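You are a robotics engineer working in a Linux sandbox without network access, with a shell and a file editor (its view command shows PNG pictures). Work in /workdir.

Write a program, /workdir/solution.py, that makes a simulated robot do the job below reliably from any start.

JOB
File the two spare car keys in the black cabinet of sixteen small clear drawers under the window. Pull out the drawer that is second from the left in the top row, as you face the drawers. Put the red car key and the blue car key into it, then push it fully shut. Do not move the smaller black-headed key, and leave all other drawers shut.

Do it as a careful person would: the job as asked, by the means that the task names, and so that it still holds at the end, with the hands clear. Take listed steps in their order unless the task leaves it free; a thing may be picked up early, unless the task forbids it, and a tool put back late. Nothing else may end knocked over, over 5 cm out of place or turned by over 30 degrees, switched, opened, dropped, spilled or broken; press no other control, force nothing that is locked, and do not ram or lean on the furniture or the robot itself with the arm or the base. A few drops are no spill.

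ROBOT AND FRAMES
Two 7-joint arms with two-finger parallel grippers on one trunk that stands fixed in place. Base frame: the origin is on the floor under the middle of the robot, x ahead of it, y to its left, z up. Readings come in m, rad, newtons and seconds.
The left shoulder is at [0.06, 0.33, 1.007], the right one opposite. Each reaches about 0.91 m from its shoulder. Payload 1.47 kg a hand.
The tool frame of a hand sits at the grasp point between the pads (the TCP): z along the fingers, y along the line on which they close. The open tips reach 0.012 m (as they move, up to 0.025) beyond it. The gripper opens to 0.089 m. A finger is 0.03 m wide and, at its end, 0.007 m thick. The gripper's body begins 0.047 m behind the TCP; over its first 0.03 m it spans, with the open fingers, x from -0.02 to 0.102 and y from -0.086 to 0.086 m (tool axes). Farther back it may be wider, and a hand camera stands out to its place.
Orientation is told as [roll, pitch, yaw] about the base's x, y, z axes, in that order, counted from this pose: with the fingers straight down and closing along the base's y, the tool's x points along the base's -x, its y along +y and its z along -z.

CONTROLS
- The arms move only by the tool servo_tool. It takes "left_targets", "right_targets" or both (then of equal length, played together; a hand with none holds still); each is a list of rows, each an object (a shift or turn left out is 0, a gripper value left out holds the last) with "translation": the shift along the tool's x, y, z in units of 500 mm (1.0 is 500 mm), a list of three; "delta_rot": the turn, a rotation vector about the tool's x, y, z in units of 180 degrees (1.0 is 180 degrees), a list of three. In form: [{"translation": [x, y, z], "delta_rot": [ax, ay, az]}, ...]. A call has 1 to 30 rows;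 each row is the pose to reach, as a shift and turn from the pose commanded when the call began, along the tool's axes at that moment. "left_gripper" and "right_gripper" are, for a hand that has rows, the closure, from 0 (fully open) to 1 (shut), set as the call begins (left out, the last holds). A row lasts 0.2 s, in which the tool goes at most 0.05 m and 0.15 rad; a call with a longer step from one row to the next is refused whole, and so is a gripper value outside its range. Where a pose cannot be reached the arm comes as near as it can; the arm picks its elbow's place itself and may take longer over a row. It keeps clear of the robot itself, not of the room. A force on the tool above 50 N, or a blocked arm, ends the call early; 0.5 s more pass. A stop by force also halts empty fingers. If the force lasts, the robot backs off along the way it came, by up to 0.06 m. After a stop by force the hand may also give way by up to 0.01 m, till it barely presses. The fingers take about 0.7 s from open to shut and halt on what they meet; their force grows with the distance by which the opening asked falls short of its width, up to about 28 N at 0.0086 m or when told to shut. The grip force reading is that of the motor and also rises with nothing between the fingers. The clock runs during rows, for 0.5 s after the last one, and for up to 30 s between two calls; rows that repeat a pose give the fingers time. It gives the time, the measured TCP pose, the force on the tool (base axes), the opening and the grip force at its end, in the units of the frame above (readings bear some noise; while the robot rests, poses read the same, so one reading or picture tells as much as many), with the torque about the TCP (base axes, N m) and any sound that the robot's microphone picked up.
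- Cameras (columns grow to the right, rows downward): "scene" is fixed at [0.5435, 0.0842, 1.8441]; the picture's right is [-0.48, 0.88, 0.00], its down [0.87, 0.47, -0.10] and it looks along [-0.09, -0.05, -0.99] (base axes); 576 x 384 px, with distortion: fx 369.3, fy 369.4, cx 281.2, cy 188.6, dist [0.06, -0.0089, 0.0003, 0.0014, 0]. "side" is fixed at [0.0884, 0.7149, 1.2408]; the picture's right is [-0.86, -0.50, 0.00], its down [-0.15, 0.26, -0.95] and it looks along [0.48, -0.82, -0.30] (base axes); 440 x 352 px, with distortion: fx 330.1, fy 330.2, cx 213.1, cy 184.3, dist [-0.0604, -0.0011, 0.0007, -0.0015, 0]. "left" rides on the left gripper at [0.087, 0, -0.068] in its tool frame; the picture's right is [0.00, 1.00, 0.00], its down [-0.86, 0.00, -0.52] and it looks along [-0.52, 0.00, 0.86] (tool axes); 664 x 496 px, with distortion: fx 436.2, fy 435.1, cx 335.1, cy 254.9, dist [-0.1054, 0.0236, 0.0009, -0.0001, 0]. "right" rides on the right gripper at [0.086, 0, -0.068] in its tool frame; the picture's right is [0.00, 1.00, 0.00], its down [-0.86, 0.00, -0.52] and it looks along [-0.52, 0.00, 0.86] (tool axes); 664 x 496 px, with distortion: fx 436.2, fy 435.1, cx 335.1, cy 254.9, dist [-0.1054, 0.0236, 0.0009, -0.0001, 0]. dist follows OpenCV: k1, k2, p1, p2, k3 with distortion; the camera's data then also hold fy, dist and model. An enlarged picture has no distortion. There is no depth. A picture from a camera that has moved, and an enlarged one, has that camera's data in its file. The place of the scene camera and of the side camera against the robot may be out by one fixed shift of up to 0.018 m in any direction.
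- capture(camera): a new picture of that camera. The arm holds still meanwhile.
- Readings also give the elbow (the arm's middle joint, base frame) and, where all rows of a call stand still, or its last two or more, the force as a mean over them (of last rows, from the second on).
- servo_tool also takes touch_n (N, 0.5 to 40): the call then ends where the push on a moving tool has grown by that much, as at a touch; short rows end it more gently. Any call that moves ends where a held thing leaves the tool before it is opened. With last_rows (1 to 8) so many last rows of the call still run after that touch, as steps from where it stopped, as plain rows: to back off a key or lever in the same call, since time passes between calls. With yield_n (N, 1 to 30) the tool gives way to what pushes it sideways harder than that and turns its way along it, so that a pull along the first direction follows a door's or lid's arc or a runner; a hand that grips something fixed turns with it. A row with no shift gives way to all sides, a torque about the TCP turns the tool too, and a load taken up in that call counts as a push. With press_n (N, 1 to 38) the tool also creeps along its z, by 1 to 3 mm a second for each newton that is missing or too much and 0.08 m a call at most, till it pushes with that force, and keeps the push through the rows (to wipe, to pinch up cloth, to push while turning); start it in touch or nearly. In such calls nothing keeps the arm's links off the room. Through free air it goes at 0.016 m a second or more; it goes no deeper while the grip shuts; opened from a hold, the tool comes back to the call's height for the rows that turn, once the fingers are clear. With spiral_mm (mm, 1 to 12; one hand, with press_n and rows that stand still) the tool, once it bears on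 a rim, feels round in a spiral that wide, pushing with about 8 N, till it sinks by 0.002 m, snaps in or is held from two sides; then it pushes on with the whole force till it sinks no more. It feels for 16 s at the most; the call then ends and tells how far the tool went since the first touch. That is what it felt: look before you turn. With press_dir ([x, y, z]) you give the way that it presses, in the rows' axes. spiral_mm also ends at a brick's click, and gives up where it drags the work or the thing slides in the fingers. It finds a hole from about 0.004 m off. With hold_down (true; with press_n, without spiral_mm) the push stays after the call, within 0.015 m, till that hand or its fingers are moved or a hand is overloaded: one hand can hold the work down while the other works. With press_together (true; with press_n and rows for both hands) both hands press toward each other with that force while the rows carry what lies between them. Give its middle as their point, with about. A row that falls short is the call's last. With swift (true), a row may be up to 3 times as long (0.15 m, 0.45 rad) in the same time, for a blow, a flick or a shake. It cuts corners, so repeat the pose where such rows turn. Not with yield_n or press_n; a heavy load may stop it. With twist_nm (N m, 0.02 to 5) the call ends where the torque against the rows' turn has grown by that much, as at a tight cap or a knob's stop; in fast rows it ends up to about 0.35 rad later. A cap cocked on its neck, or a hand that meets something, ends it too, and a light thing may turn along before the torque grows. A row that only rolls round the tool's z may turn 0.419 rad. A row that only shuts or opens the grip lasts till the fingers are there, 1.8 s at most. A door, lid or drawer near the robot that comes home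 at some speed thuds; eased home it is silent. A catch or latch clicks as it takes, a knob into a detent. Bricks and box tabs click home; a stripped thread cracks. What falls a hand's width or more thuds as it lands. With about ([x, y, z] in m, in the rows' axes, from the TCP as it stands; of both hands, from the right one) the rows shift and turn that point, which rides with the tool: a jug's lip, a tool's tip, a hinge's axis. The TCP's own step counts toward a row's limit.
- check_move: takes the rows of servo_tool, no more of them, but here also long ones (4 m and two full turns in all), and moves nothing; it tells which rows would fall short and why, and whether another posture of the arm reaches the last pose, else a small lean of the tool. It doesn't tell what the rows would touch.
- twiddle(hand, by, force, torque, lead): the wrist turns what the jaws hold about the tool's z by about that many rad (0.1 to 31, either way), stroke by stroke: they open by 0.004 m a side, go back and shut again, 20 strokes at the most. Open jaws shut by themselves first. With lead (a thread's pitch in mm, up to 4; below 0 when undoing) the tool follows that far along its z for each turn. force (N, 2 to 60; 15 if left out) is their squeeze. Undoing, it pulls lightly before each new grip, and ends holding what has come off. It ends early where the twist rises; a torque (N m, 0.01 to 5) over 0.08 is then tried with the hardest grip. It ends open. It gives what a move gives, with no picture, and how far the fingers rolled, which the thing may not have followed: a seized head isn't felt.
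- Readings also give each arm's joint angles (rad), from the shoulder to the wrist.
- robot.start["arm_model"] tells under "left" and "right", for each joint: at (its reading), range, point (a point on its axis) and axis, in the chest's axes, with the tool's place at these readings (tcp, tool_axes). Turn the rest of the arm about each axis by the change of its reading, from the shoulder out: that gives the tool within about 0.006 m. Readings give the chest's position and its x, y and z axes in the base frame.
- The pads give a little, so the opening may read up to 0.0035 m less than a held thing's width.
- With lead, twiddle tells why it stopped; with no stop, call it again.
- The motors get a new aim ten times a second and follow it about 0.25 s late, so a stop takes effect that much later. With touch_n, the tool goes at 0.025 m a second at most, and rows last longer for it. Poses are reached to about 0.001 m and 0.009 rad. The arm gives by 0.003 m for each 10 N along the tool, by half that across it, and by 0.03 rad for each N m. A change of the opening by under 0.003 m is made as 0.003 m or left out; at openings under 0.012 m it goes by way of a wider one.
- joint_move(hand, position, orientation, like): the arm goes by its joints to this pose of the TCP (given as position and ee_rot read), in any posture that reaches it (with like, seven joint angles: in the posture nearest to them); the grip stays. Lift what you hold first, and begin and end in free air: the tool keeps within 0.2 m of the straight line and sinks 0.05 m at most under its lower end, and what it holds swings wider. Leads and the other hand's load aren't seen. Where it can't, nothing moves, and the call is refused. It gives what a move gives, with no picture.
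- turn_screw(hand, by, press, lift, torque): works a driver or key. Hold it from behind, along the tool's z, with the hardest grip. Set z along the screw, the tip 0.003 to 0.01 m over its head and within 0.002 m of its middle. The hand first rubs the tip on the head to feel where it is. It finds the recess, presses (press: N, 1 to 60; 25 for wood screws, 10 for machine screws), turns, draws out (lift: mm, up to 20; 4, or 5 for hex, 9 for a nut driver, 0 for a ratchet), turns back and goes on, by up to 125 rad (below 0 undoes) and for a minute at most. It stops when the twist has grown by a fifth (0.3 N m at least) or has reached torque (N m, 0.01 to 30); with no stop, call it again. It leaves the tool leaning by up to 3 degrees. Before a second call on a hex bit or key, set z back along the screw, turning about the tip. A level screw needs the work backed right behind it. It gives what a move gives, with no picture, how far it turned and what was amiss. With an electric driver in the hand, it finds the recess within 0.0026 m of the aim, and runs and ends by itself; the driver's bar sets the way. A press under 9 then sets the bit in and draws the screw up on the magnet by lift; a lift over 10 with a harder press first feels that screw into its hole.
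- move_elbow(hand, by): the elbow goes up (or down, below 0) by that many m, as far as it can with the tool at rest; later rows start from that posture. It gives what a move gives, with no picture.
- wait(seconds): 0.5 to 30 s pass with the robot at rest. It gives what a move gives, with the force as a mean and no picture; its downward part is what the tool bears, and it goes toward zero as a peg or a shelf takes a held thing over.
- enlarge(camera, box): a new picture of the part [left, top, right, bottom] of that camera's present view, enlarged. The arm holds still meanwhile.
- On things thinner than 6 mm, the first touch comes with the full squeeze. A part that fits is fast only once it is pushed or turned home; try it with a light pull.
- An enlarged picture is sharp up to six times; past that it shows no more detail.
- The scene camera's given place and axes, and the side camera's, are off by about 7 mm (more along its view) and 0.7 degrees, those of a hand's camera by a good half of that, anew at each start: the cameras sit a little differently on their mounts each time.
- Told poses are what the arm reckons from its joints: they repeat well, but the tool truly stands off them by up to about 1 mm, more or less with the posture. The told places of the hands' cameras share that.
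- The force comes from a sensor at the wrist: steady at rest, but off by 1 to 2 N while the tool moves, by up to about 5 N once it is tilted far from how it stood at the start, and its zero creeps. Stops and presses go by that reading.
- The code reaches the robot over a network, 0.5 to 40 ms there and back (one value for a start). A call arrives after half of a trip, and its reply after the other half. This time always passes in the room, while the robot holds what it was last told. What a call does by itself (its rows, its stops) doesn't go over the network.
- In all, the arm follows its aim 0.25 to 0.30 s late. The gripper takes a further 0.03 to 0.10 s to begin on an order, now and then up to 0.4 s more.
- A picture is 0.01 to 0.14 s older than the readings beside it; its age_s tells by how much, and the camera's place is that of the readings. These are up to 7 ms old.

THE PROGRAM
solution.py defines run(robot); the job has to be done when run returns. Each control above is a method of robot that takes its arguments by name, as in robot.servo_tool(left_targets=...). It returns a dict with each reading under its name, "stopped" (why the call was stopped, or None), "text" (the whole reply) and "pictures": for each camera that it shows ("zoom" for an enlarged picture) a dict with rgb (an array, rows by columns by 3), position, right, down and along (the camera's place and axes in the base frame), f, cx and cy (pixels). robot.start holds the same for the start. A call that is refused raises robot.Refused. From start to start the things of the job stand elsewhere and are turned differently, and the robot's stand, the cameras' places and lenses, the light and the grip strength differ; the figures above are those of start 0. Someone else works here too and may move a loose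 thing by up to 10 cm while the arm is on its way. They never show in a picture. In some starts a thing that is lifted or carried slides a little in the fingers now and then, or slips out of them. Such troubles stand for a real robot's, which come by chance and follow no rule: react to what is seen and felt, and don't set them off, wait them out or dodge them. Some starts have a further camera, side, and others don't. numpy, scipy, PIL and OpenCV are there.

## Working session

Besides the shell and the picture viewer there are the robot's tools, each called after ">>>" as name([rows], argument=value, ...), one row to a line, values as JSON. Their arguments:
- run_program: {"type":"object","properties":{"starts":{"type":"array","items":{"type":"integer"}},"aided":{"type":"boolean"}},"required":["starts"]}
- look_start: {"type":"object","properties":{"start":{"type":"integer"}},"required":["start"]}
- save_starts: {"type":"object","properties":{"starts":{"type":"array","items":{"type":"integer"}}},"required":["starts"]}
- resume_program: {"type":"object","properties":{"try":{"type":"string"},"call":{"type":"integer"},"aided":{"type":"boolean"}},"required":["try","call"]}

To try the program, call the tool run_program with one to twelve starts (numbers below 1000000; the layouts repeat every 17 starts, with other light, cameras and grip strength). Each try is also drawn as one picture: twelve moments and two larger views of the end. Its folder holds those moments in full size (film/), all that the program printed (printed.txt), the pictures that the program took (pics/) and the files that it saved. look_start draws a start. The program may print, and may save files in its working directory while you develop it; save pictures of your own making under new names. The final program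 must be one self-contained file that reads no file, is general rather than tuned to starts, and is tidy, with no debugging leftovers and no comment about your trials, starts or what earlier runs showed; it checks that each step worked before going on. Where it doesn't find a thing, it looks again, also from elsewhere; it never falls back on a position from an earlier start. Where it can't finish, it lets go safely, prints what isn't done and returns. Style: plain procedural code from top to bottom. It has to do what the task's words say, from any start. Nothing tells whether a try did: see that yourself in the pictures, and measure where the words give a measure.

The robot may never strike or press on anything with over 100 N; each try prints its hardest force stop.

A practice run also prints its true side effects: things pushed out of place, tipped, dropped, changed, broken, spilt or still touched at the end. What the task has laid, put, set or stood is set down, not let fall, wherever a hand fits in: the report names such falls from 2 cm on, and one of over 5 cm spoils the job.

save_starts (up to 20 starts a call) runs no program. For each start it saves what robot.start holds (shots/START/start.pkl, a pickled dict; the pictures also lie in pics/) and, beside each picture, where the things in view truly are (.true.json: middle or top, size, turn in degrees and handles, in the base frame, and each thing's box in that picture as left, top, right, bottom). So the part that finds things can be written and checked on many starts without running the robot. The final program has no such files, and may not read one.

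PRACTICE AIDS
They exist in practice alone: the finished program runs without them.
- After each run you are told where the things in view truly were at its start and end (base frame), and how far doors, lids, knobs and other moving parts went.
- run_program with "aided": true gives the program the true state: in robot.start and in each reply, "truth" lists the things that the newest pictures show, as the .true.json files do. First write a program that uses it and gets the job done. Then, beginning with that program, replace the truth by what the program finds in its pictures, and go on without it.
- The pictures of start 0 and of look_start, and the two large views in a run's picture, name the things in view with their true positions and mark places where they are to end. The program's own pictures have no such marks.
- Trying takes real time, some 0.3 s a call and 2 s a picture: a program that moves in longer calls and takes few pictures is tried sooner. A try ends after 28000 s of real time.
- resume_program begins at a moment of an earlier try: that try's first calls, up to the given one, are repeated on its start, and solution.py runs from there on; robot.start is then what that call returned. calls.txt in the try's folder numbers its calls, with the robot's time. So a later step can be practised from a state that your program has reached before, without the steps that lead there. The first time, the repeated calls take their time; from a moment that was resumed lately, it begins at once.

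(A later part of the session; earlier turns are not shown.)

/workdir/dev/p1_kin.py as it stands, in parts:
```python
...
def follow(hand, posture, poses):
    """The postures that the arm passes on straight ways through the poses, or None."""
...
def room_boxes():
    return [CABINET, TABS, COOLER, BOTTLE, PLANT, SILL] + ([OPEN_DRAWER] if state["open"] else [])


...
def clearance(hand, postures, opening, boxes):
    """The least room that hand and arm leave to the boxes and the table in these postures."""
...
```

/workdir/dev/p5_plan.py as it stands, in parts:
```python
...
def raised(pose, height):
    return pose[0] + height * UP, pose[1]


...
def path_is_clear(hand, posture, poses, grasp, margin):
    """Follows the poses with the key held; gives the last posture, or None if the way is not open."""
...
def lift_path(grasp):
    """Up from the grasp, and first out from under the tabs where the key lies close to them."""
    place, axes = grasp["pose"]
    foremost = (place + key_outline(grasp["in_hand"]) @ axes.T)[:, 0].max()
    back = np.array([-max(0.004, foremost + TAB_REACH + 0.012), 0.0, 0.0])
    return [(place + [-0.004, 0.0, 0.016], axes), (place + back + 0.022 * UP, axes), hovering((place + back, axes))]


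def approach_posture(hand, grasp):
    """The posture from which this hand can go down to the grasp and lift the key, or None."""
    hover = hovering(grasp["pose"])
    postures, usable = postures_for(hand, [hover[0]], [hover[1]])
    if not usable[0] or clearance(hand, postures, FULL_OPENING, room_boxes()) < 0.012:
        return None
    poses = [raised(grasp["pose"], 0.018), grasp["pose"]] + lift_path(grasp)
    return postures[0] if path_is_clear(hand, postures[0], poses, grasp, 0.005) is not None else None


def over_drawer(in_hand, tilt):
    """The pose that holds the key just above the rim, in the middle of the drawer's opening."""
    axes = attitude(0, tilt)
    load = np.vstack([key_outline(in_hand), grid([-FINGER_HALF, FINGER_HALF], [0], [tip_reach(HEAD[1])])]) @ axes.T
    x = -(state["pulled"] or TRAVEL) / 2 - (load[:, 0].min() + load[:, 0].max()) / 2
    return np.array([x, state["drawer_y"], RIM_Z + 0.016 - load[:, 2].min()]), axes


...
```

```bash
cd /workdir/dev; cat p6_task.py p9_debug.py build.sh t_plan.py t_kin.py mont.py; ls ../runs
```

```text
# ---------------------------------------------------------------- the drawer

def tab_pose(x, opening):
    """Fingers on both sides of the tab, their leading corner at this depth."""
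    corner = np.array([x, state["drawer_y"], TAB_Z + 0.001])
    return pose_by_corner(corner, attitude(0, max(42, state["filing_tilt"])), opening, 1)


def corner_depth(hand):
    place, axes = tool_pose(hand)
    return (place + axes @ [FINGER_HALF, 0.0, tip_reach(TAB_OPENING)])[0]


def face_drawer(hand):
    """Brings the parted fingers to just before the drawer's front."""
    x = -state["pulled"]
    if not reach(hand, raised(tab_pose(x - 0.075, TAB_OPENING), 0.03)):
        raise Trouble("the drawer's tab cannot be reached")
    set_opening(hand, TAB_OPENING)
    glide(hand, [tab_pose(x - 0.035, TAB_OPENING)], settle=1)
    return glide(hand, [tab_pose(x - 0.008, TAB_OPENING)], step=0.005, touch_n=5) is None


def leave_drawer(hand):
    shift(hand, [-0.04, 0.0, 0.003], step=0.02)
    shift(hand, [-0.035, 0.0, 0.03])


def push_home(hand):
    """Eases the drawer in until it stands fast; gives the depth of the fingertips on its front."""
    if corner_depth(hand) < -0.014:
        glide(hand, [tab_pose(-0.012, TAB_OPENING)], step=0.005, touch_n=12)
    glide(hand, [tab_pose(0.012, TAB_OPENING)], step=0.0015, touch_n=7)
    command("wait", seconds=0.5)
    return corner_depth(hand)


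def open_drawer():
    hand = state["filer"]
    for _ in range(3):
        face_drawer(hand)
        front = push_home(hand)
        state.update(pulled=0.0, open=False)
        if abs(front) < 0.008:
            state.setdefault("front", front)
            glide(hand, [tab_pose(front - 0.002, TAB_WIDTH)], step=0.002)
            set_opening(hand, 0.0)
            if abs(opening_of(hand) - TAB_WIDTH) < 0.008:
                pull_out(hand)
            set_opening(hand, TAB_OPENING)
        leave_drawer(hand)
        if state["pulled"] > TRAVEL - 0.012:
            return
    raise Trouble("the drawer did not come out")


def pull_out(hand):
    start = tool_pose(hand)[0]
    state["open"] = True
    if not shift(hand, [-(TRAVEL - 0.01), 0.0, 0.0], step=0.01, yield_n=4):
        shift(hand, [-0.015, 0.0, 0.0], step=0.0015, touch_n=4)
    end = tool_pose(hand)[0]
    if abs(opening_of(hand) - TAB_WIDTH) < 0.008:
        state.update(pulled=min(start[0] - end[0], TRAVEL), drawer_y=end[1])
    else:
        state["pulled"] = TRAVEL - 0.02


def shut_drawer():
    hand = state["filer"]
    for _ in range(3):
        face_drawer(hand)
        gap = state["front"] - push_home(hand)
        state.update(pulled=max(gap, 0.0), open=gap > 0.0015)
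        leave_drawer(hand)
        if not state["open"]:
            return
    raise Trouble("the drawer stays %.0f mm open" % (1000 * state["pulled"]))


# ---------------------------------------------------------------- the keys

def holding(hand):
    return 0.008 < opening_of(hand) < 0.055


def pick(grasp, colour):
    """Checks the key from close by, then takes and lifts it; gives the grasp as made, or None."""
    hand, planned = grasp["hand"], state["keys"][colour]
    if not reach(hand, hovering(grasp["pose"]), grasp["posture"]):
        return None
    set_opening(hand, FULL_OPENING)
    if colour not in note_keys(look(hand)):
        del state["keys"][colour]
        return None
    key = state["keys"][colour]
    offset, *rest = grasp["recipe"]
    if abs(wrapped(key["yaw"] - planned["yaw"])) > 90:
        offset = (offset + 180) % 360
    made = dict(grasp, **make_grasp(key, offset, *rest))
    if (np.linalg.norm(key["centre"] - planned["centre"]) > 0.005 or abs(wrapped(made["heading"] - grasp["heading"])) > 7
            or neighbour_gap(made, colour) < 0.0005):
        return None
    set_opening(hand, made["opening"])
    stopped = glide(hand, [raised(made["pose"], 0.02)], step=0.02, settle=1)
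    stopped = stopped or glide(hand, [made["pose"]], step=0.003, touch_n=4)
    if stopped:
        shift(hand, 0.002 * UP)
    if (tool_pose(hand)[0] - made["pose"][0])[2] < 0.005:
        set_opening(hand, 0.0)
        if abs(opening_of(hand) - made["width"]) < 0.007:
            glide(hand, lift_path(made), step=0.012)
            if holding(hand):
                state["keys"].pop(colour)
                return made
        set_opening(hand, made["opening"])
    glide(hand, [raised(made["pose"], 0.02), hovering(made["pose"])], step=0.02)
    state["keys"].pop(colour)
    return None


def see_in_hand(hand, colour, in_hand):
    """The held key's pose in the tool's frame as the camera shows it, or the expected one."""
    picture = take_picture(hand)
    view = camera_of(picture, state["mounts"][hand], *read_pose(state["reading"], hand))

    def held(values):
        return in_hand[0] + [values[0], 0.0, values[1]], turn("y", values[2]) @ in_hand[1]

    unhidden = np.zeros(picture["rgb"].shape[:2], bool)
    fits = [fit_head(view, outline, held, [[0.0, 0.0, 0.0]]) for outline in outlines(view, colour, unhidden)]
    values, misfit = min(fits + [(np.zeros(3), 0.002)], key=lambda fit: fit[1])
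    note("in hand", values * [1000, 1000, 1], misfit, [(f[0] * [1000, 1000, 1], f[1]) for f in fits])
    return in_hand


def let_go(hand, spare):
    """Opens a little and draws the fingers straight back."""
    set_opening(hand, opening_of(hand) + spare)
    place, axes = tool_pose(hand)
    glide(hand, [(place - 0.03 * axes[:, 2], axes), (place - 0.085 * axes[:, 2] + 0.015 * UP, axes)], step=0.015)


def move_key(grasp, colour):
    """Lays the key on the free spot that the grasp was planned for."""
    grasp = pick(grasp, colour)
    if grasp is None:
        return
    hand = grasp["hand"]
    turned = turn("z", grasp["target"]["yaw"]) @ grasp["in_hand"][1].T
    flip = 180 if turned[1, 1] > 0.5 else 0
    pose = set_down_pose(grasp["in_hand"], dict(grasp["target"], yaw=grasp["target"]["yaw"] + flip))
    path = move_path(tool_pose(hand), pose)
    glide(hand, path[1:-1], step=0.025)
    if holding(hand):
        glide(hand, [raised(pose, 0.008)], step=0.005, touch_n=3) or glide(hand, [raised(pose, -0.003)], step=0.0015, touch_n=3)
        state["keys"][colour] = grasp["target"]
    let_go(hand, 0.02)
    set_opening(hand, FULL_OPENING)
    if colour not in note_keys(look(hand)):
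        state["keys"].pop(colour, None)


def is_in_drawer(colour):
    """Looks into the open drawer for the key."""
    hand = state["filer"]
    for target, dip in (((-0.05, DRAWER_Y, FLOOR_Z), 80), ((-0.06, DRAWER_Y, FLOOR_Z), 66)):
        if not reach(hand, viewpoint(target, 0, dip, 0.26)):
            continue
        set_opening(hand, FULL_OPENING)
        view = look(hand)
        for slopes, _ in outlines(view, colour, view["hidden"]):
            spot = ground_point(view, slopes.mean(0), FLOOR_Z + 0.012)
            span = np.ptp(slopes, axis=0).max() * np.linalg.norm(spot - view["place"])
            note("drawer", colour, spot, span)
            if -state["pulled"] < spot[0] < 0.03 and abs(spot[1] - state["drawer_y"]) < DRAWER_INSIDE / 2 and span > 0.03:
                return True
    return False


def put_in_drawer(grasp, colour):
    """Takes the key and sets it down in the drawer; tells whether it was taken."""
    grasp = pick(grasp, colour)
    if grasp is None:
        return False
    hand, tilt = grasp["hand"], state["filing_tilt"]
    path = carry_path(tool_pose(hand), grasp["in_hand"], tilt)
    glide(hand, path[:-1], step=0.03)
    if holding(hand):
        in_hand = see_in_hand(hand, colour, grasp["in_hand"])
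        goal = over_drawer(in_hand, tilt)
        glide(hand, [(np.array([tool_pose(hand)[0][0], goal[0][1], goal[0][2]]), goal[1]), goal], step=0.025, settle=1)
        if holding(hand):
            see_in_hand(hand, colour, grasp["in_hand"])
            lowering = lowering_path(in_hand, tilt, at_back=not state["filed"])
            glide(hand, lowering[:2], step=0.005, touch_n=3) or glide(hand, lowering[2:], step=0.002, touch_n=3)
            note("lowered", (tool_pose(hand)[0] - lowering[2][0]) * 1000)
            take_picture(hand)
            shift(hand, 0.003 * UP)
            let_go(hand, 0.01)
    return True


def make_fileable(colour):
    """Finds the key and, if it lies awkwardly, lays it on a free spot; gives the grasp for filing it."""
    for _ in range(8):
        if colour not in state["keys"] and not seek(colour):
            raise Trouble("the %s key was not found" % colour)
        grasp = plan_filing(state["keys"][colour], colour)
        if grasp:
            return grasp
        for name in sorted(state["keys"], key=lambda name: name != colour):
            grasp = plan_move(state["keys"][name], name)
            if grasp:
                move_key(grasp, name)
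                break
            if state["open"]:
                shut_drawer()
                break
        else:
            break
    raise Trouble("there is no way to take the %s key" % colour)


def file_key(colour):
    for _ in range(8):
        grasp = make_fileable(colour)
        if not state["open"]:
            open_drawer()
        if put_in_drawer(grasp, colour) and is_in_drawer(colour):
            state["filed"].append(colour)
            return
    raise Trouble("the %s key could not be put into the drawer" % colour)


def run(robot):
    state.clear()
    state.update(robot=robot, reading=robot.start, arms=robot.start["arm_model"], origin=np.zeros(3), axes=np.eye(3),
                 chest=np.array(robot.start["chest position"], float), parked=dict.fromkeys(HANDS, False),
                 keys={}, small=None, filed=[], open=False, pulled=0.0, drawer_y=DRAWER_Y)
    try:
        locate_cabinet()
        choose_filer()
        for colour in COLOURS:
            make_fileable(colour)
        for colour in COLOURS:
            file_key(colour)
        shut_drawer()
        park(state["filer"])
        print("Both car keys are in the drawer, and it is shut.")
    except Trouble as trouble:
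        print("Not done:", trouble)


import pickle as _pickle, traceback as _tb, time as _time
np.set_printoptions(precision=3, suppress=True, linewidth=250)
_log = open("log.txt", "w")
_depth = [0]
def note(*a):
    print("  " * _depth[0], *a, file=_log, flush=True)
def _short(v):
        return {k: _short(x) for k, x in v.items() if k in ("recipe", "hand", "target", "centre", "yaw", "heading", "misfit", "ends")}
    if isinstance(v, float): return round(float(v), 4)
    if isinstance(v, list): return [_short(x) for x in v]
    return v
def _wrap(name, quiet=False):
    f = globals()[name]
    def g(*a, **k):
        if not quiet: note(">", name, *[x for x in a if isinstance(x, str)])
        _depth[0] += 1
        try: r = f(*a, **k)
        finally: _depth[0] -= 1
        note("<", name, *[x for x in a if isinstance(x, str)], _short(r))
        return r
    globals()[name] = g
for _n in ("locate_cabinet", "open_drawer", "shut_drawer", "pick", "move_key", "put_in_drawer", "is_in_drawer", "seek", "make_fileable"):
    _wrap(_n)
for _n in ("push_home", "find_car_key", "find_small_key", "plan_move"):
    _wrap(_n, True)
_calls = [0]
_command = command
def command(name, **k):
    r = _command(name, **k); _calls[0] += 1
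    hand = k.get("hand") or ("left" if "left_targets" in k else "right" if "right_targets" in k else None)
    if hand:
        d = state["reading"]
        note(_calls[0], name[:5], hand[0], "t", d["t"], tool_pose(hand)[0] * 1000 // 0.1 / 10, "F", d[hand + "_ft_force"], "w", d[hand + "_grip_width"], d[hand + "_finger_force"],
             {a: b for a, b in k.items() if a in ("touch_n", "yield_n")} or "", r or "", d.get("sound", ""), *[l for l in d["text"].split("\n") if ": " not in l])
    return r
_shots = []
_take = take_picture
def take_picture(hand):
    p = _take(hand); _calls[0] += 1
    _shots.append(dict(hand=hand, pic={k: v for k, v in p.items() if k != "rgb"}, call=_calls[0], pose=read_pose(state["reading"], hand), opening=opening_of(hand)))
    note("picture", len(_shots) - 1)
    return p
_run = run
def run(robot):
    try:
        _run(robot)
    except Exception:
        note(_tb.format_exc()); print(_tb.format_exc()[-600:])
    note("origin", state["origin"], np.degrees(np.arctan2(state["axes"][1, 0], state["axes"][0, 0])), state.get("filer"), state.get("filing_tilt"), state.get("front"), state.get("drawer_y"))
    _pickle.dump(dict(shots=_shots, state={k: v for k, v in state.items() if k not in ("robot", "reading")}), open("shots.pkl", "wb"))
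cd /workdir/dev
cat p0_head.py p1_kin.py p2_cab.py p3_keys.py p4_move.py p5_plan.py p6_task.py $1 > ../solution.py
python3 -m pyflakes ../solution.py 2>/dev/null; python3 -c "compile(open('/workdir/solution.py').read(),'s','exec')"
exec(open('t_kin.py').read().split("if __name__")[0])
for f in ('p2_cab','p3_keys','p4_move','p5_plan'): exec(open(f+'.py').read())
def setup2(s):
    d=setup(s); o=state['origin']; state.update(keys={},small=None,pulled=TRAVEL,drawer_y=DRAWER_Y,filed=[])
    ks=[t for t in json.load(open(f'../shots/{s}/pics/000_right.true.json'))['things'] if t['name']=='car key']
    for c,t in zip(COLOURS,ks):
        state['keys'][c]={'centre':np.array(t['centre'])-o-0.018*direction(t['yaw']),'yaw':t['yaw']}; state['keys'][c]['centre'][2]=0.0065
    sc,p,yaw=search_cabinet(d['pictures']['right'],o[0]+np.arange(-0.03,0.031,0.003),(o[1]-0.03,o[1]+0.03),[0])
    state['small']=find_small_key(prepared(camera_of(d['pictures']['right'],np.zeros(6),p,np.eye(3)),FULL_OPENING))
    choose_filer()
if __name__=='__main__':
  for s in range(17):
    setup2(s); print(s,state['filer'],state['filing_tilt'],state['small'] and (state['small']['centre'][:2],state['small']['yaw']))
    for c in COLOURS:
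        t0=time.time(); k=state['keys'][c]; g=plan_filing(k,c); kind='file'
        if not g: g=plan_move(k,c); kind='MOVE'
        print('    ',c,k['centre'][:2],k['yaw'],kind,g and (g['hand'],g['recipe'],round(g['heading']),g.get('target') and (g['target']['centre'][:2],g['target']['yaw'])),round(time.time()-t0,1))
        if g and 'target' in g: state['keys'][c]=g['target']
import pickle, json, time
exec(open('p0_head.py').read()); exec(open('p1_kin.py').read())
np.set_printoptions(precision=2,suppress=True,linewidth=200)
def truth(s):
    th=[]
    for c in ('scene','right','left'): th+=json.load(open(f'../shots/{s}/pics/000_{c}.true.json'))['things']
    return th
def setup(s):
    d=pickle.load(open(f'../shots/{s}/start.pkl','rb'))
    h=[t for t in truth(s) if 'handles' in t][0]['handles'][0]
    state.update(origin=np.array([h[0]+0.010,h[1]-0.0485,0.71]),axes=np.eye(3),arms=d['arm_model'],chest=np.array(d['chest position']),reading=d,open=False)
    return d
if __name__=='__main__':
  setup(0)
  _,_,t,R=forward('right',np.array([[0.857, 0.497, -0.183, 1.728, -1.785, 0.627, 2.208]])); print(t+state['origin'],R[0]-attitude(0,70))
  for s in (0,1,2,5,6,9,11,13,3):
    setup(s); print('start',s,state['origin'])
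    for hand in HANDS:
        tilts=[0,10,15,20,25,30,35,40,50]
        t0=time.time()
        q,ok=postures_for(hand,[[-0.045,DRAWER_Y,0.33]]*len(tilts),[attitude(0,t) for t in tilts])
        i=np.argmax(ok); print('  ',hand,'place tilt',tilts[i] if ok.any() else None,q[i],round(time.time()-t0,2),end=' | ')
        tilts=[45,60,75]
        q,ok=postures_for(hand,[[-0.03,DRAWER_Y,0.27]]*3,[attitude(0,t) for t in tilts]); print('tab',ok,q[1])
import sys, cv2, numpy as np
out=sys.argv[1]; cols=int(sys.argv[2]); w=int(sys.argv[3]); fs=sys.argv[4:]
h=w*496//664
ims=[]
for f in fs:
    im=cv2.resize(cv2.imread(f),(w,h),interpolation=cv2.INTER_AREA)
    cv2.putText(im,f.split('/')[-1][:-4],(4,14),0,0.5,(0,255,0),1); ims.append(im)
while len(ims)%cols: ims.append(np.zeros_like(ims[0]))
cv2.imwrite(out,np.vstack([np.hstack(ims[i:i+cols]) for i in range(0,len(ims),cols)]))
002_start0
003_start4
004_start11
004_start13
004_start16
004_start3
004_start5
004_start8
005_start0
```

```bash
cd /workdir/runs/005_start0; ls . pics | head -80; grep -n "picture\|in hand\|lowered\|drawer" log.txt | cut -c1-220
```

```text
.:
calls.txt
film
film.png
log.txt
pics
printed.txt
shots.pkl
solution.py

pics:
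000_left.json
000_left.png
000_right.json
000_right.png
000_scene.json
000_scene.png
000_side.json
000_side.png
005_left.json
005_left.png
008_left.json
008_left.png
012_left.json
012_left.png
017_right.json
017_right.png
020_right.json
020_right.png
024_right.json
024_right.png
029_right.json
029_right.png
053_left.json
053_left.png
063_left.json
063_left.png
067_left.json
067_left.png
072_left.json
072_left.png
081_left.json
081_left.png
087_left.json
087_left.png
100_left.json
100_left.png
105_left.json
105_left.png
109_left.json
109_left.png
114_left.json
114_left.png
126_left.json
126_left.png
131_left.json
131_left.png
141_left.json
141_left.png
144_left.json
144_left.png
149_left.json
149_left.png
157_left.json
157_left.png
4:   picture 0
6:   picture 1
8:   picture 2
11:   picture 3
13:   picture 4
15:   picture 5
21:     picture 6
31: > open_drawer
47: < open_drawer None
48: > put_in_drawer red
52:     picture 7
63:   picture 8
64:   in hand [0. 0. 0.] 0.002 [(array([ 21.16 , -28.314,  39.376]), np.float64(0.013101339700244121)), (array([ 18.652, -25.486,  35.341]), np.float64(0.013052418241443103))]
66:   picture 9
67:   in hand [0. 0. 0.] 0.002 [(array([ 19.395, -28.   ,  35.52 ]), np.float64(0.012558223391633963)), (array([ 16.024, -22.19 ,  37.948]), np.float64(0.012840985292117413))]
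70:   lowered [0.654 0.455 2.961]
71:   picture 10
75: < put_in_drawer red True
76: > is_in_drawer red
79:   picture 11
80:   drawer red [-0.045  0.048  0.243] 0.04331097442491199
81: < is_in_drawer red True
84: > put_in_drawer blue
89:     picture 12
99: < put_in_drawer blue True
100: > is_in_drawer blue
104:   picture 13
107:   picture 14
108: < is_in_drawer blue False
113:     picture 15
118: > put_in_drawer blue
122:     picture 16
132: < put_in_drawer blue False
137:     picture 17
142: > put_in_drawer blue
147:     picture 18
157:   picture 19
158:   in hand [ 15.333 -17.347 -82.128] 0.0007841273145125486 [(array([ 15.333, -17.347, -82.128]), np.float64(0.0007841273145125486))]
160:   picture 20
161:   in hand [ 16.186 -13.966 -81.488] 0.00105694107901636 [(array([ 16.186, -13.966, -81.488]), np.float64(0.00105694107901636))]
164:   lowered [ 0.656 -0.373 10.861]
165:   picture 21
169: < put_in_drawer blue True
170: > is_in_drawer blue
173:   picture 22
174:   drawer blue [-0.053  0.048  0.243] 0.045735045220245685
175: < is_in_drawer blue True
176: > shut_drawer
186: < shut_drawer None
```

```bash
cd /workdir; P=runs/005_start0/pics; python3 dev/mont.py /tmp/m.png 3 560 $P/053_left.png $P/063_left.png $P/072_left.png $P/131_left.png $P/141_left.png $P/149_left.png $P/081_left.png $P/157_left.png $P/144_left.png; sed -n 48,75p runs/005_start0/log.txt | cut -c1-170;  sed -n 142,190p runs/005_start0/log.txt | cut -c1-170
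```

```text
 > put_in_drawer red
   > pick red
     40 joint l t 68.6 [-392.   136.4  123. ] F [0.0, 0.0, -0.3] w 0.0696 0.0   
     41 servo l t 69.8 [-392.1  136.4  123. ] F [-0.1, 0.0, -0.5] w 0.0883 0.0   
     picture 7
     < find_small_key None
     < find_car_key red {'centre': array([-0.382,  0.122,  0.006]), 'yaw': -59.7614, 'misfit': 0.0005, 'ends': [np.float32(0.090568736), np.float32(0.32668144)]}
     < find_car_key blue None
     44 servo l t 72.3 [-392.1  136.4  123. ] F [0.0, -0.1, -0.4] w 0.0563 0.1   
     45 servo l t 73.8 [-382.8  122.1   49.7] F [-0.1, -0.1, -0.2] w 0.0563 0.2   
     46 servo l t 75.8 [-382.9  123.3   29.1] F [0.1, 0.2, -0.2] w 0.0563 0.0 {'touch_n': 4}  
     47 servo l t 77.2 [-382.7  123.2   29.2] F [0.0, -0.2, -0.2] w 0.032 27.9   
     48 servo l t 79.8 [-394.7  135.1  123. ] F [-0.2, -0.2, -0.7] w 0.032 27.6   
   < pick red {'recipe': (0, 12, 0.0025, 0.024), 'heading': -59.7614, 'hand': 'left'}
   49 servo l t 83.7 [-262.4   48.4  336.3] F [-0.1, -0.3, -0.7] w 0.032 27.9   
   picture 8
   in hand [0. 0. 0.] 0.002 [(array([ 21.16 , -28.314,  39.376]), np.float64(0.013101339700244121)), (array([ 18.652, -25.486,  35.341]), np.float64(0.013052418241443103)
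   52 servo l t 87.4 [-80.1  48.1 334.6] F [-0.1, 0.0, -0.5] w 0.032 26.9   
   picture 9
   in hand [0. 0. 0.] 0.002 [(array([ 19.395, -28.   ,  35.52 ]), np.float64(0.012558223391633963)), (array([ 16.024, -22.19 ,  37.948]), np.float64(0.012840985292117413)
   55 servo l t 92.5 [-43.2  48.1 284.5] F [-0.4, -0.2, -0.4] w 0.032 27.5 {'touch_n': 3}  
   56 servo l t 95.7 [-42.6  48.3 263.5] F [-0.3, 1.2, -0.1] w 0.032 27.4 {'touch_n': 3} stopped in row 12 (left hand): the force on the tool changed by as much as was as
   lowered [0.654 0.455 2.961]
   picture 10
   59 servo l t 97.5 [-43.5  47.5 266.8] F [0.1, -0.1, -0.6] w 0.032 28.1   
   60 servo l t 98.6 [-42.8  48.3 267.7] F [0.6, 1.8, 1.5] w 0.0416 0.0   
   61 servo l t 100.8 [-60.8  46.8 364.4] F [0.0, -0.1, -0.4] w 0.0419 0.1   
 < put_in_drawer red True
 > put_in_drawer blue
   > pick blue
     104 joint l t 154.7 [-376.3  150.   408.1] F [-0.3, 0.2, -0.4] w 0.0888 0.0   
     105 joint l t 157.2 [-244.8  124.   123.2] F [-0.1, -0.1, -0.2] w 0.0888 0.1   
     106 servo l t 158.1 [-244.8  124.   123.2] F [-0.2, -0.1, -0.3] w 0.0888 0.0   
     picture 18
     < find_small_key {'centre': array([-0.15 ,  0.041,  0.003]), 'yaw': 185.0}
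     < find_car_key blue {'centre': array([-0.229,  0.125,  0.006]), 'yaw': -177.5523, 'misfit': 0.0006, 'ends': [np.float32(0.03497765), np.float32(0.5410427)]}
     109 servo l t 160.8 [-244.8  124.   123.2] F [-0.3, -0.3, -0.3] w 0.056 0.1   
     110 servo l t 162.4 [-230.4  124.4   49.5] F [-0.2, -0.2, -0.3] w 0.056 0.1   
     111 servo l t 164.4 [-230.2  124.6   29.3] F [-0.3, -0.1, -0.4] w 0.056 0.1 {'touch_n': 4}  
     112 servo l t 165.5 [-230.1  124.6   29.4] F [-0.2, 0.0, -0.2] w 0.032 27.7   
     113 servo l t 168.1 [-248.5  124.   123.8] F [-0.1, -0.1, -0.6] w 0.032 27.9   
   < pick blue {'recipe': (180, 12, 0.0025, 0.024), 'heading': 2.4477, 'hand': 'left'}
   114 servo l t 171.7 [-262.6   47.6  334. ] F [0.0, 0.0, -0.6] w 0.032 28.4   
   picture 19
   in hand [ 15.333 -17.347 -82.128] 0.0007841273145125486 [(array([ 15.333, -17.347, -82.128]), np.float64(0.0007841273145125486))]
   117 servo l t 175.7 [-43.9  47.  335.4] F [-0.3, 0.1, -0.5] w 0.032 28.5   
   picture 20
   in hand [ 16.186 -13.966 -81.488] 0.00105694107901636 [(array([ 16.186, -13.966, -81.488]), np.float64(0.00105694107901636))]
   120 servo l t 179.8 [-55.   48.3 284.5] F [-0.4, 0.0, -0.6] w 0.032 27.6 {'touch_n': 3}  
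   121 servo l t 182.2 [-54.6  47.5 271.4] F [-0.2, 0.0, 0.3] w 0.032 28.2 {'touch_n': 3} stopped in row 10 (left hand): the force on the tool changed by as much as was a
   lowered [ 0.656 -0.373 10.861]
   picture 21
   124 servo l t 184.0 [-54.7  47.9 274.4] F [-0.3, -0.2, -0.7] w 0.032 28.0   
   125 servo l t 185.2 [-54.8  47.8 274.4] F [0.0, 0.0, -0.5] w 0.0419 0.1   
   126 servo l t 187.3 [-73.2  47.7 372.8] F [-0.2, 0.1, -0.2] w 0.0419 0.2   
 < put_in_drawer blue True
 > is_in_drawer blue
   127 joint l t 189.1 [-115.6   48.5  377.9] F [-0.3, -0.1, -0.7] w 0.0419 0.0   
   128 servo l t 190.9 [-115.4   48.4  378. ] F [-0.2, 0.1, -0.7] w 0.0883 0.0   
   picture 22
   drawer blue [-0.053  0.048  0.243] 0.045735045220245685
 < is_in_drawer blue True
 > shut_drawer
   131 joint l t 193.4 [-221.4   47.3  297.9] F [-0.3, -0.1, -0.6] w 0.0883 0.1   
   132 servo l t 194.6 [-220.5   47.7  298. ] F [-0.4, 0.0, -0.6] w 0.0696 0.1   
   133 servo l t 196.5 [-182.2   47.7  268. ] F [-0.3, -0.1, -0.6] w 0.0696 0.0   
   134 servo l t 198.3 [-154.1   48.1  267.9] F [-0.3, 0.1, -0.8] w 0.0696 0.1 {'touch_n': 5}  
     135 servo l t 203.7 [-35.5  48.5 267.3] F [-0.7, -0.2, -0.8] w 0.0696 0.0 {'touch_n': 12}  
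     136 servo l t 206.5 [-25.9  46.  267.6] F [-4.2, -0.7, 0.0] w 0.0608 0.2 {'touch_n': 7} stopped in row 11 (left hand): the force on the tool changed by as much as wa
   < push_home left -0.0009
   138 servo l t 208.7 [-64.3  47.9 269.9] F [0.0, 0.2, -1.0] w 0.0691 0.1   
   139 servo l t 209.7 [-99.6  48.  300. ] F [-0.3, 0.1, -1.0] w 0.0691 0.0   
 < shut_drawer None
 140 joint l t 211.4 [-377.6  149.6  409.8] F [-0.2, 0.0, -0.8] w 0.0691 0.0   
 141 joint l t 213.3 [-487.8  409.4  490.1] F [-0.1, -0.3, -0.4] w 0.0691 0.0   
 origin [0.737 0.01  0.71 ] -0.1350346826212139 left 12 -0.0009420556456774636 0.047891440771643534
```

View /tmp/m.png

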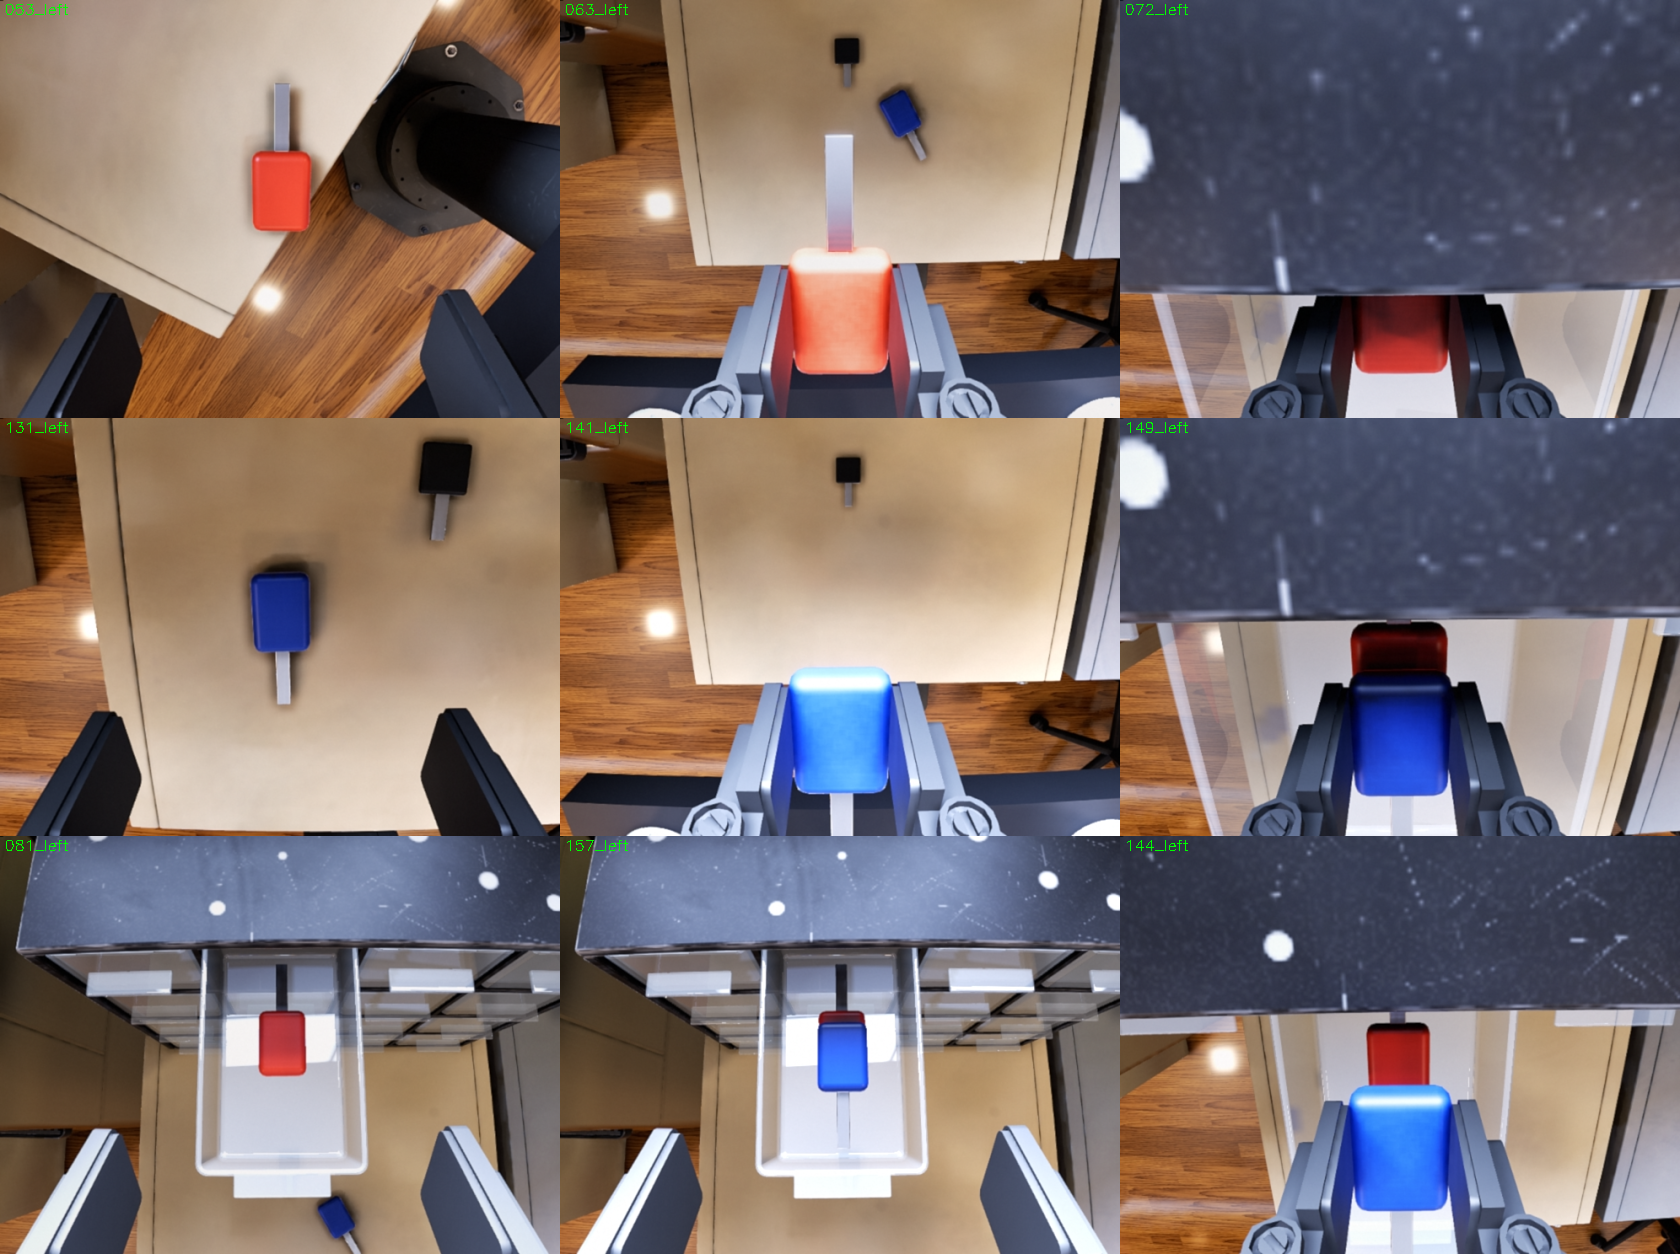

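```bash
cd /workdir; sed -n 31,47p runs/005_start0/log.txt | cut -c1-190;  sed -n 93,99p runs/005_start0/log.txt | cut -c1-260; sed -n 123,132p runs/005_start0/log.txt | cut -c1-200; cat runs/005_start0/printed.txt | head -20
```

```text
 > open_drawer
   25 joint r t 42.6 [-485.8 -430.6  488.7] F [0.1, 0.3, -0.2] w 0.0888 0.0   
   26 joint l t 44.6 [-377.3  149.4  408.9] F [-0.3, 0.0, -0.7] w 0.0888 0.1   
   27 joint l t 46.5 [-98.8  48.3 297.7] F [-0.6, -0.1, -0.5] w 0.0888 0.1   
   28 servo l t 47.6 [-98.8  48.6 297.8] F [-0.3, -0.1, -0.7] w 0.0688 0.0   
   29 servo l t 48.8 [-58.9  48.8 267.3] F [-0.3, -0.1, -0.6] w 0.0688 0.0   
   30 servo l t 50.6 [-31.9  48.  267.8] F [-0.3, -0.1, -0.8] w 0.0688 0.0 {'touch_n': 5}  
     31 servo l t 52.9 [-24.7  47.9 267.6] F [-1.6, 0.2, -0.6] w 0.0691 0.1 {'touch_n': 7} stopped in row 9 (left hand): the force on the tool changed by as much as was asked; the commanded 
   < push_home left -0.0009
   33 servo l t 55.2 [-28.3  49.  270.4] F [-0.2, -0.3, -0.7] w 0.0688 0.1   
   34 servo l t 56.6 [-28.4  48.8 270. ] F [-0.5, -2.2, -0.5] w 0.0557 27.4   
   35 servo l t 59.6 [-143.4   48.2  269.9] F [0.1, -2.2, -0.5] w 0.0557 27.2 {'yield_n': 4}  
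   36 servo l t 61.7 [-150.9   47.8  270.5] F [-0.5, -2.1, -0.7] w 0.056 28.3 {'touch_n': 4} stopped in row 8 (left hand): the force on the tool changed by as much as was asked; the commande
   37 servo l t 63.3 [-150.5   47.9  270.6] F [-0.2, -0.1, -0.6] w 0.0696 0.1   
   38 servo l t 64.5 [-191.1   48.4  273.3] F [-0.2, 0.5, -0.9] w 0.0696 0.1   
   39 servo l t 65.6 [-226.5   48.1  303.3] F [0.0, -0.1, -0.6] w 0.0696 0.1   
 < open_drawer None
     72 servo l t 114.0 [-218.2  -17.5   50.4] F [-0.4, -0.1, -0.4] w 0.056 0.1   
     73 servo l t 116.0 [-217.9  -17.8   31.1] F [-0.3, -0.2, -0.4] w 0.056 0.0 {'touch_n': 4}  
     74 servo l t 117.4 [-218.4  -17.4   31.1] F [-0.1, -0.1, -0.1] w 0.032 27.9   
     75 servo l t 119.9 [-242.5  -29.2  121.4] F [-0.3, -0.2, -0.6] w 0.032 28.0   
   < pick blue {'recipe': (180, 20, 0.0025, 0.024), 'heading': 29.0278, 'hand': 'left'}
   76 servo l t 122.1 [-263.3   48.7  198.1] F [0.1, 0.2, -0.3] w 0.0 20.6  stopped in row 9 (left hand): the held thing left the tool; the commanded pose is now the measured one 
 < put_in_drawer blue True
     < find_small_key None
     < find_car_key blue {'centre': array([-0.285,  0.055,  0.006]), 'yaw': -177.3019, 'misfit': 0.0007, 'ends': [np.float32(0.02835694), np.float32(0.3486997)]}
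     94 servo l t 140.2 [-300.5   54.5  123. ] F [-0.2, 0.0, -0.3] w 0.056 0.1   
     95 servo l t 141.8 [-286.4   54.6   49.4] F [-0.1, 0.0, -0.1] w 0.056 0.0   
     96 servo l t 143.7 [-285.    54.6   29.7] F [-0.3, -0.1, -0.4] w 0.056 0.1 {'touch_n': 4}  
     97 servo l t 145.1 [-285.1   54.7   29.5] F [-0.1, 0.0, -0.3] w 0.0 22.8   
     98 servo l t 146.7 [-285.1   54.7   29.5] F [0.0, 0.1, -0.3] w 0.0563 0.1   
     99 servo l t 148.6 [-301.4   54.3  123.6] F [-0.2, -0.1, -0.4] w 0.0563 0.0   
   < pick blue None
 < put_in_drawer blue False
Both car keys are in the drawer, and it is shut.
```

```bash
cd /workdir/dev; python3 - <<'E'
import re
s=open('p5_plan.py').read()
old=s[s.index('    poses = [raised(grasp["pose"], 0.018), grasp["pose"]] + lift_path(grasp)'):s.index('def over_drawer')]
new='''    down = follow(hand, postures[0], [raised(grasp["pose"], 0.02), grasp["pose"]])
    if down is None or clearance(hand, down, grasp["opening"], room_boxes()) < 0.005:
        return None
    return postures[0] if path_is_clear(hand, down[-1], lift_path(grasp), grasp, 0.005) is not None else None


'''
s=s.replace(old,new)
open('p5_plan.py','w').write(s)
E
time python3 t_plan.py
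```

```text
0 left 12 (array([-0.15,  0.04]), 180.0)
     red [-0.38  0.12] -60.0 file ('left', (0, 12, 0.0025, 0.024), -60, None) 0.1
     blue [-0.22 -0.02] -151.0 file ('left', (180, 20, 0.0025, 0.024), 29, None) 0.1
1 left 16 (array([-0.09,  0.04]), 180.0)
     red [-0.24  0.01] -33.0 file ('left', (0, 16, 0.0025, 0.024), -33, None) 0.1
     blue [-0.06 -0.08] 108.0 MOVE ('left', (270, 45, 0.0025, 0.024), 18, (array([-0.31,  0.14]), 130)) 0.6
2 left 26 (array([-0.05, -0.06]), 180.0)
     red [-0.08 -0.1 ] -9.0 file ('left', (0, 41, 0.0025, 0.014), -9, None) 0.1
     blue [-0.29 -0.14] -46.0 file ('left', (0, 26, 0.0025, 0.024), -46, None) 0.1
3 left 20 (array([-0.11,  0.04]), 180.0)
     red [-0.15  0.09] 114.0 MOVE ('left', (180, 20, 0.0025, 0.024), -66, (array([-0.27,  0.04]), 180)) 0.7
     blue [-0.18 -0.22] 8.0 file ('left', (0, 28, 0.0025, 0.024), 8, None) 0.1
4 left 16 (array([-0.16,  0.04]), 180.0)
     red [-0.23 -0.07] -67.0 file ('left', (0, 16, 0.0025, 0.024), -67, None) 0.1
     blue [-0.23  0.03] -174.0 file ('left', (180, 16, 0.0025, 0.024), 6, None) 0.1
5 right 12 (array([-0.23,  0.04]), 175.0)
     red [-0.13  0.18] -146.0 file ('right', (180, 12, 0.0025, 0.024), 34, None) 0.1
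     blue [-0.18 -0.07] 5.0 file ('right', (0, 12, 0.0025, 0.024), 5, None) 0.1
6 left 12 (array([-0.04,  0.01]), 180.0)
     red [-0.1   0.02] -83.0 MOVE ('left', (90, 45, 0.0025, 0.024), 7, (array([-0.27,  0.04]), -50)) 0.7
     blue [-0.17 -0.18] 121.0 file ('left', (180, 12, 0.0025, 0.024), -59, None) 0.1
7 left 12 (array([-0.17,  0.04]), 175.0)
     red [-0.06  0.2 ] -137.0 MOVE ('left', (180, 38, 0.0025, 0.014), 43, (array([-0.31,  0.07]), 180)) 0.6
     blue [-0.23 -0.14] 139.0 file ('left', (180, 12, 0.0025, 0.024), -41, None) 0.1
8 left 16 (array([-0.2 ,  0.04]), 175.0)
     red [-0.33  0.19] 95.0 file ('left', (180, 16, 0.0025, 0.024), -85, None) 0.1
     blue [-0.12 -0.16] 10.0 file ('left', (0, 16, 0.0025, 0.024), 10, None) 0.1
9 left 16 (array([-0.12,  0.04]), 180.0)
     red [-0.14  0.15] -171.0 file ('left', (180, 24, 0.0025, 0.024), 9, None) 0.1
     blue [-0.17 -0.06] 172.0 file ('left', (180, 16, 0.0025, 0.024), -8, None) 0.1
10 left 26 (array([-0.2 ,  0.04]), 180.0)
     red [-0.19 -0.06] 54.0 file ('left', (0, 26, 0.0025, 0.024), 54, None) 0.1
     blue [-0.08  0.02] -10.0 MOVE ('left', (0, 38, 0.0025, 0.024), -10, (array([-0.31,  0.14]), 0)) 0.6
11 left 32 (array([-0.08,  0.04]), 180.0)
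     red [-0.34  0.19] 169.0 file ('left', (180, 47, 0.0025, 0.024), -11, None) 0.2
     blue [-0.18  0.01] -165.0 file ('left', (180, 32, 0.0025, 0.024), 15, None) 0.1
12 left 12 (array([-0.2 ,  0.04]), 180.0)
     red [-0.18 -0.03] 174.0 file ('left', (180, 12, 0.0025, 0.024), -6, None) 0.1
     blue [-0.06 -0.1 ] -23.0 MOVE ('left', (0, 50, 0.0025, 0.014), -23, (array([-0.31,  0.14]), 0)) 0.6
13 right 28 (array([-0.18,  0.04]), 180.0)
     red [-0.05  0.18] 101.0 MOVE ('right', (270, 45, 0.0025, 0.024), 11, (array([-0.31,  0.11]), 130)) 0.6
     blue [-0.11  0.05] 35.0 MOVE ('right', (0, 20, 0.0025, 0.024), 35, (array([-0.31, -0.04]), 0)) 0.7
14 left 26 (array([-0.18,  0.04]), 180.0)
     red [-0.27  0.12] -44.0 file ('left', (0, 26, 0.0025, 0.024), -44, None) 0.1
     blue [-0.33 -0.13] 164.0 file ('left', (180, 26, 0.0025, 0.024), -16, None) 0.1
15 left 32 (array([-0.04, -0.02]), 175.0)
     red [-0.16  0.08] 55.0 file ('left', (0, 40, 0.0025, 0.024), 55, None) 0.1
     blue [-0.31 -0.22] 86.0 file ('left', (180, 32, 0.0025, 0.024), -94, None) 0.1
16 left 20 (array([-0.04, -0.05]), 180.0)
     red [-0.2   0.21] 170.0 file ('left', (180, 20, 0.0025, 0.024), -10, None) 0.1
     blue [-0.18 -0.21] 48.0 MOVE ('right', (0, 20, 0.0025, 0.024), 48, (array([-0.27,  0.04]), 0)) 0.7
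real	0m10.394s
user	0m10.313s
sys	0m0.205s
```

```bash
cd /workdir/dev; sh build.sh p9_debug.py
```

```text
(no output)
```

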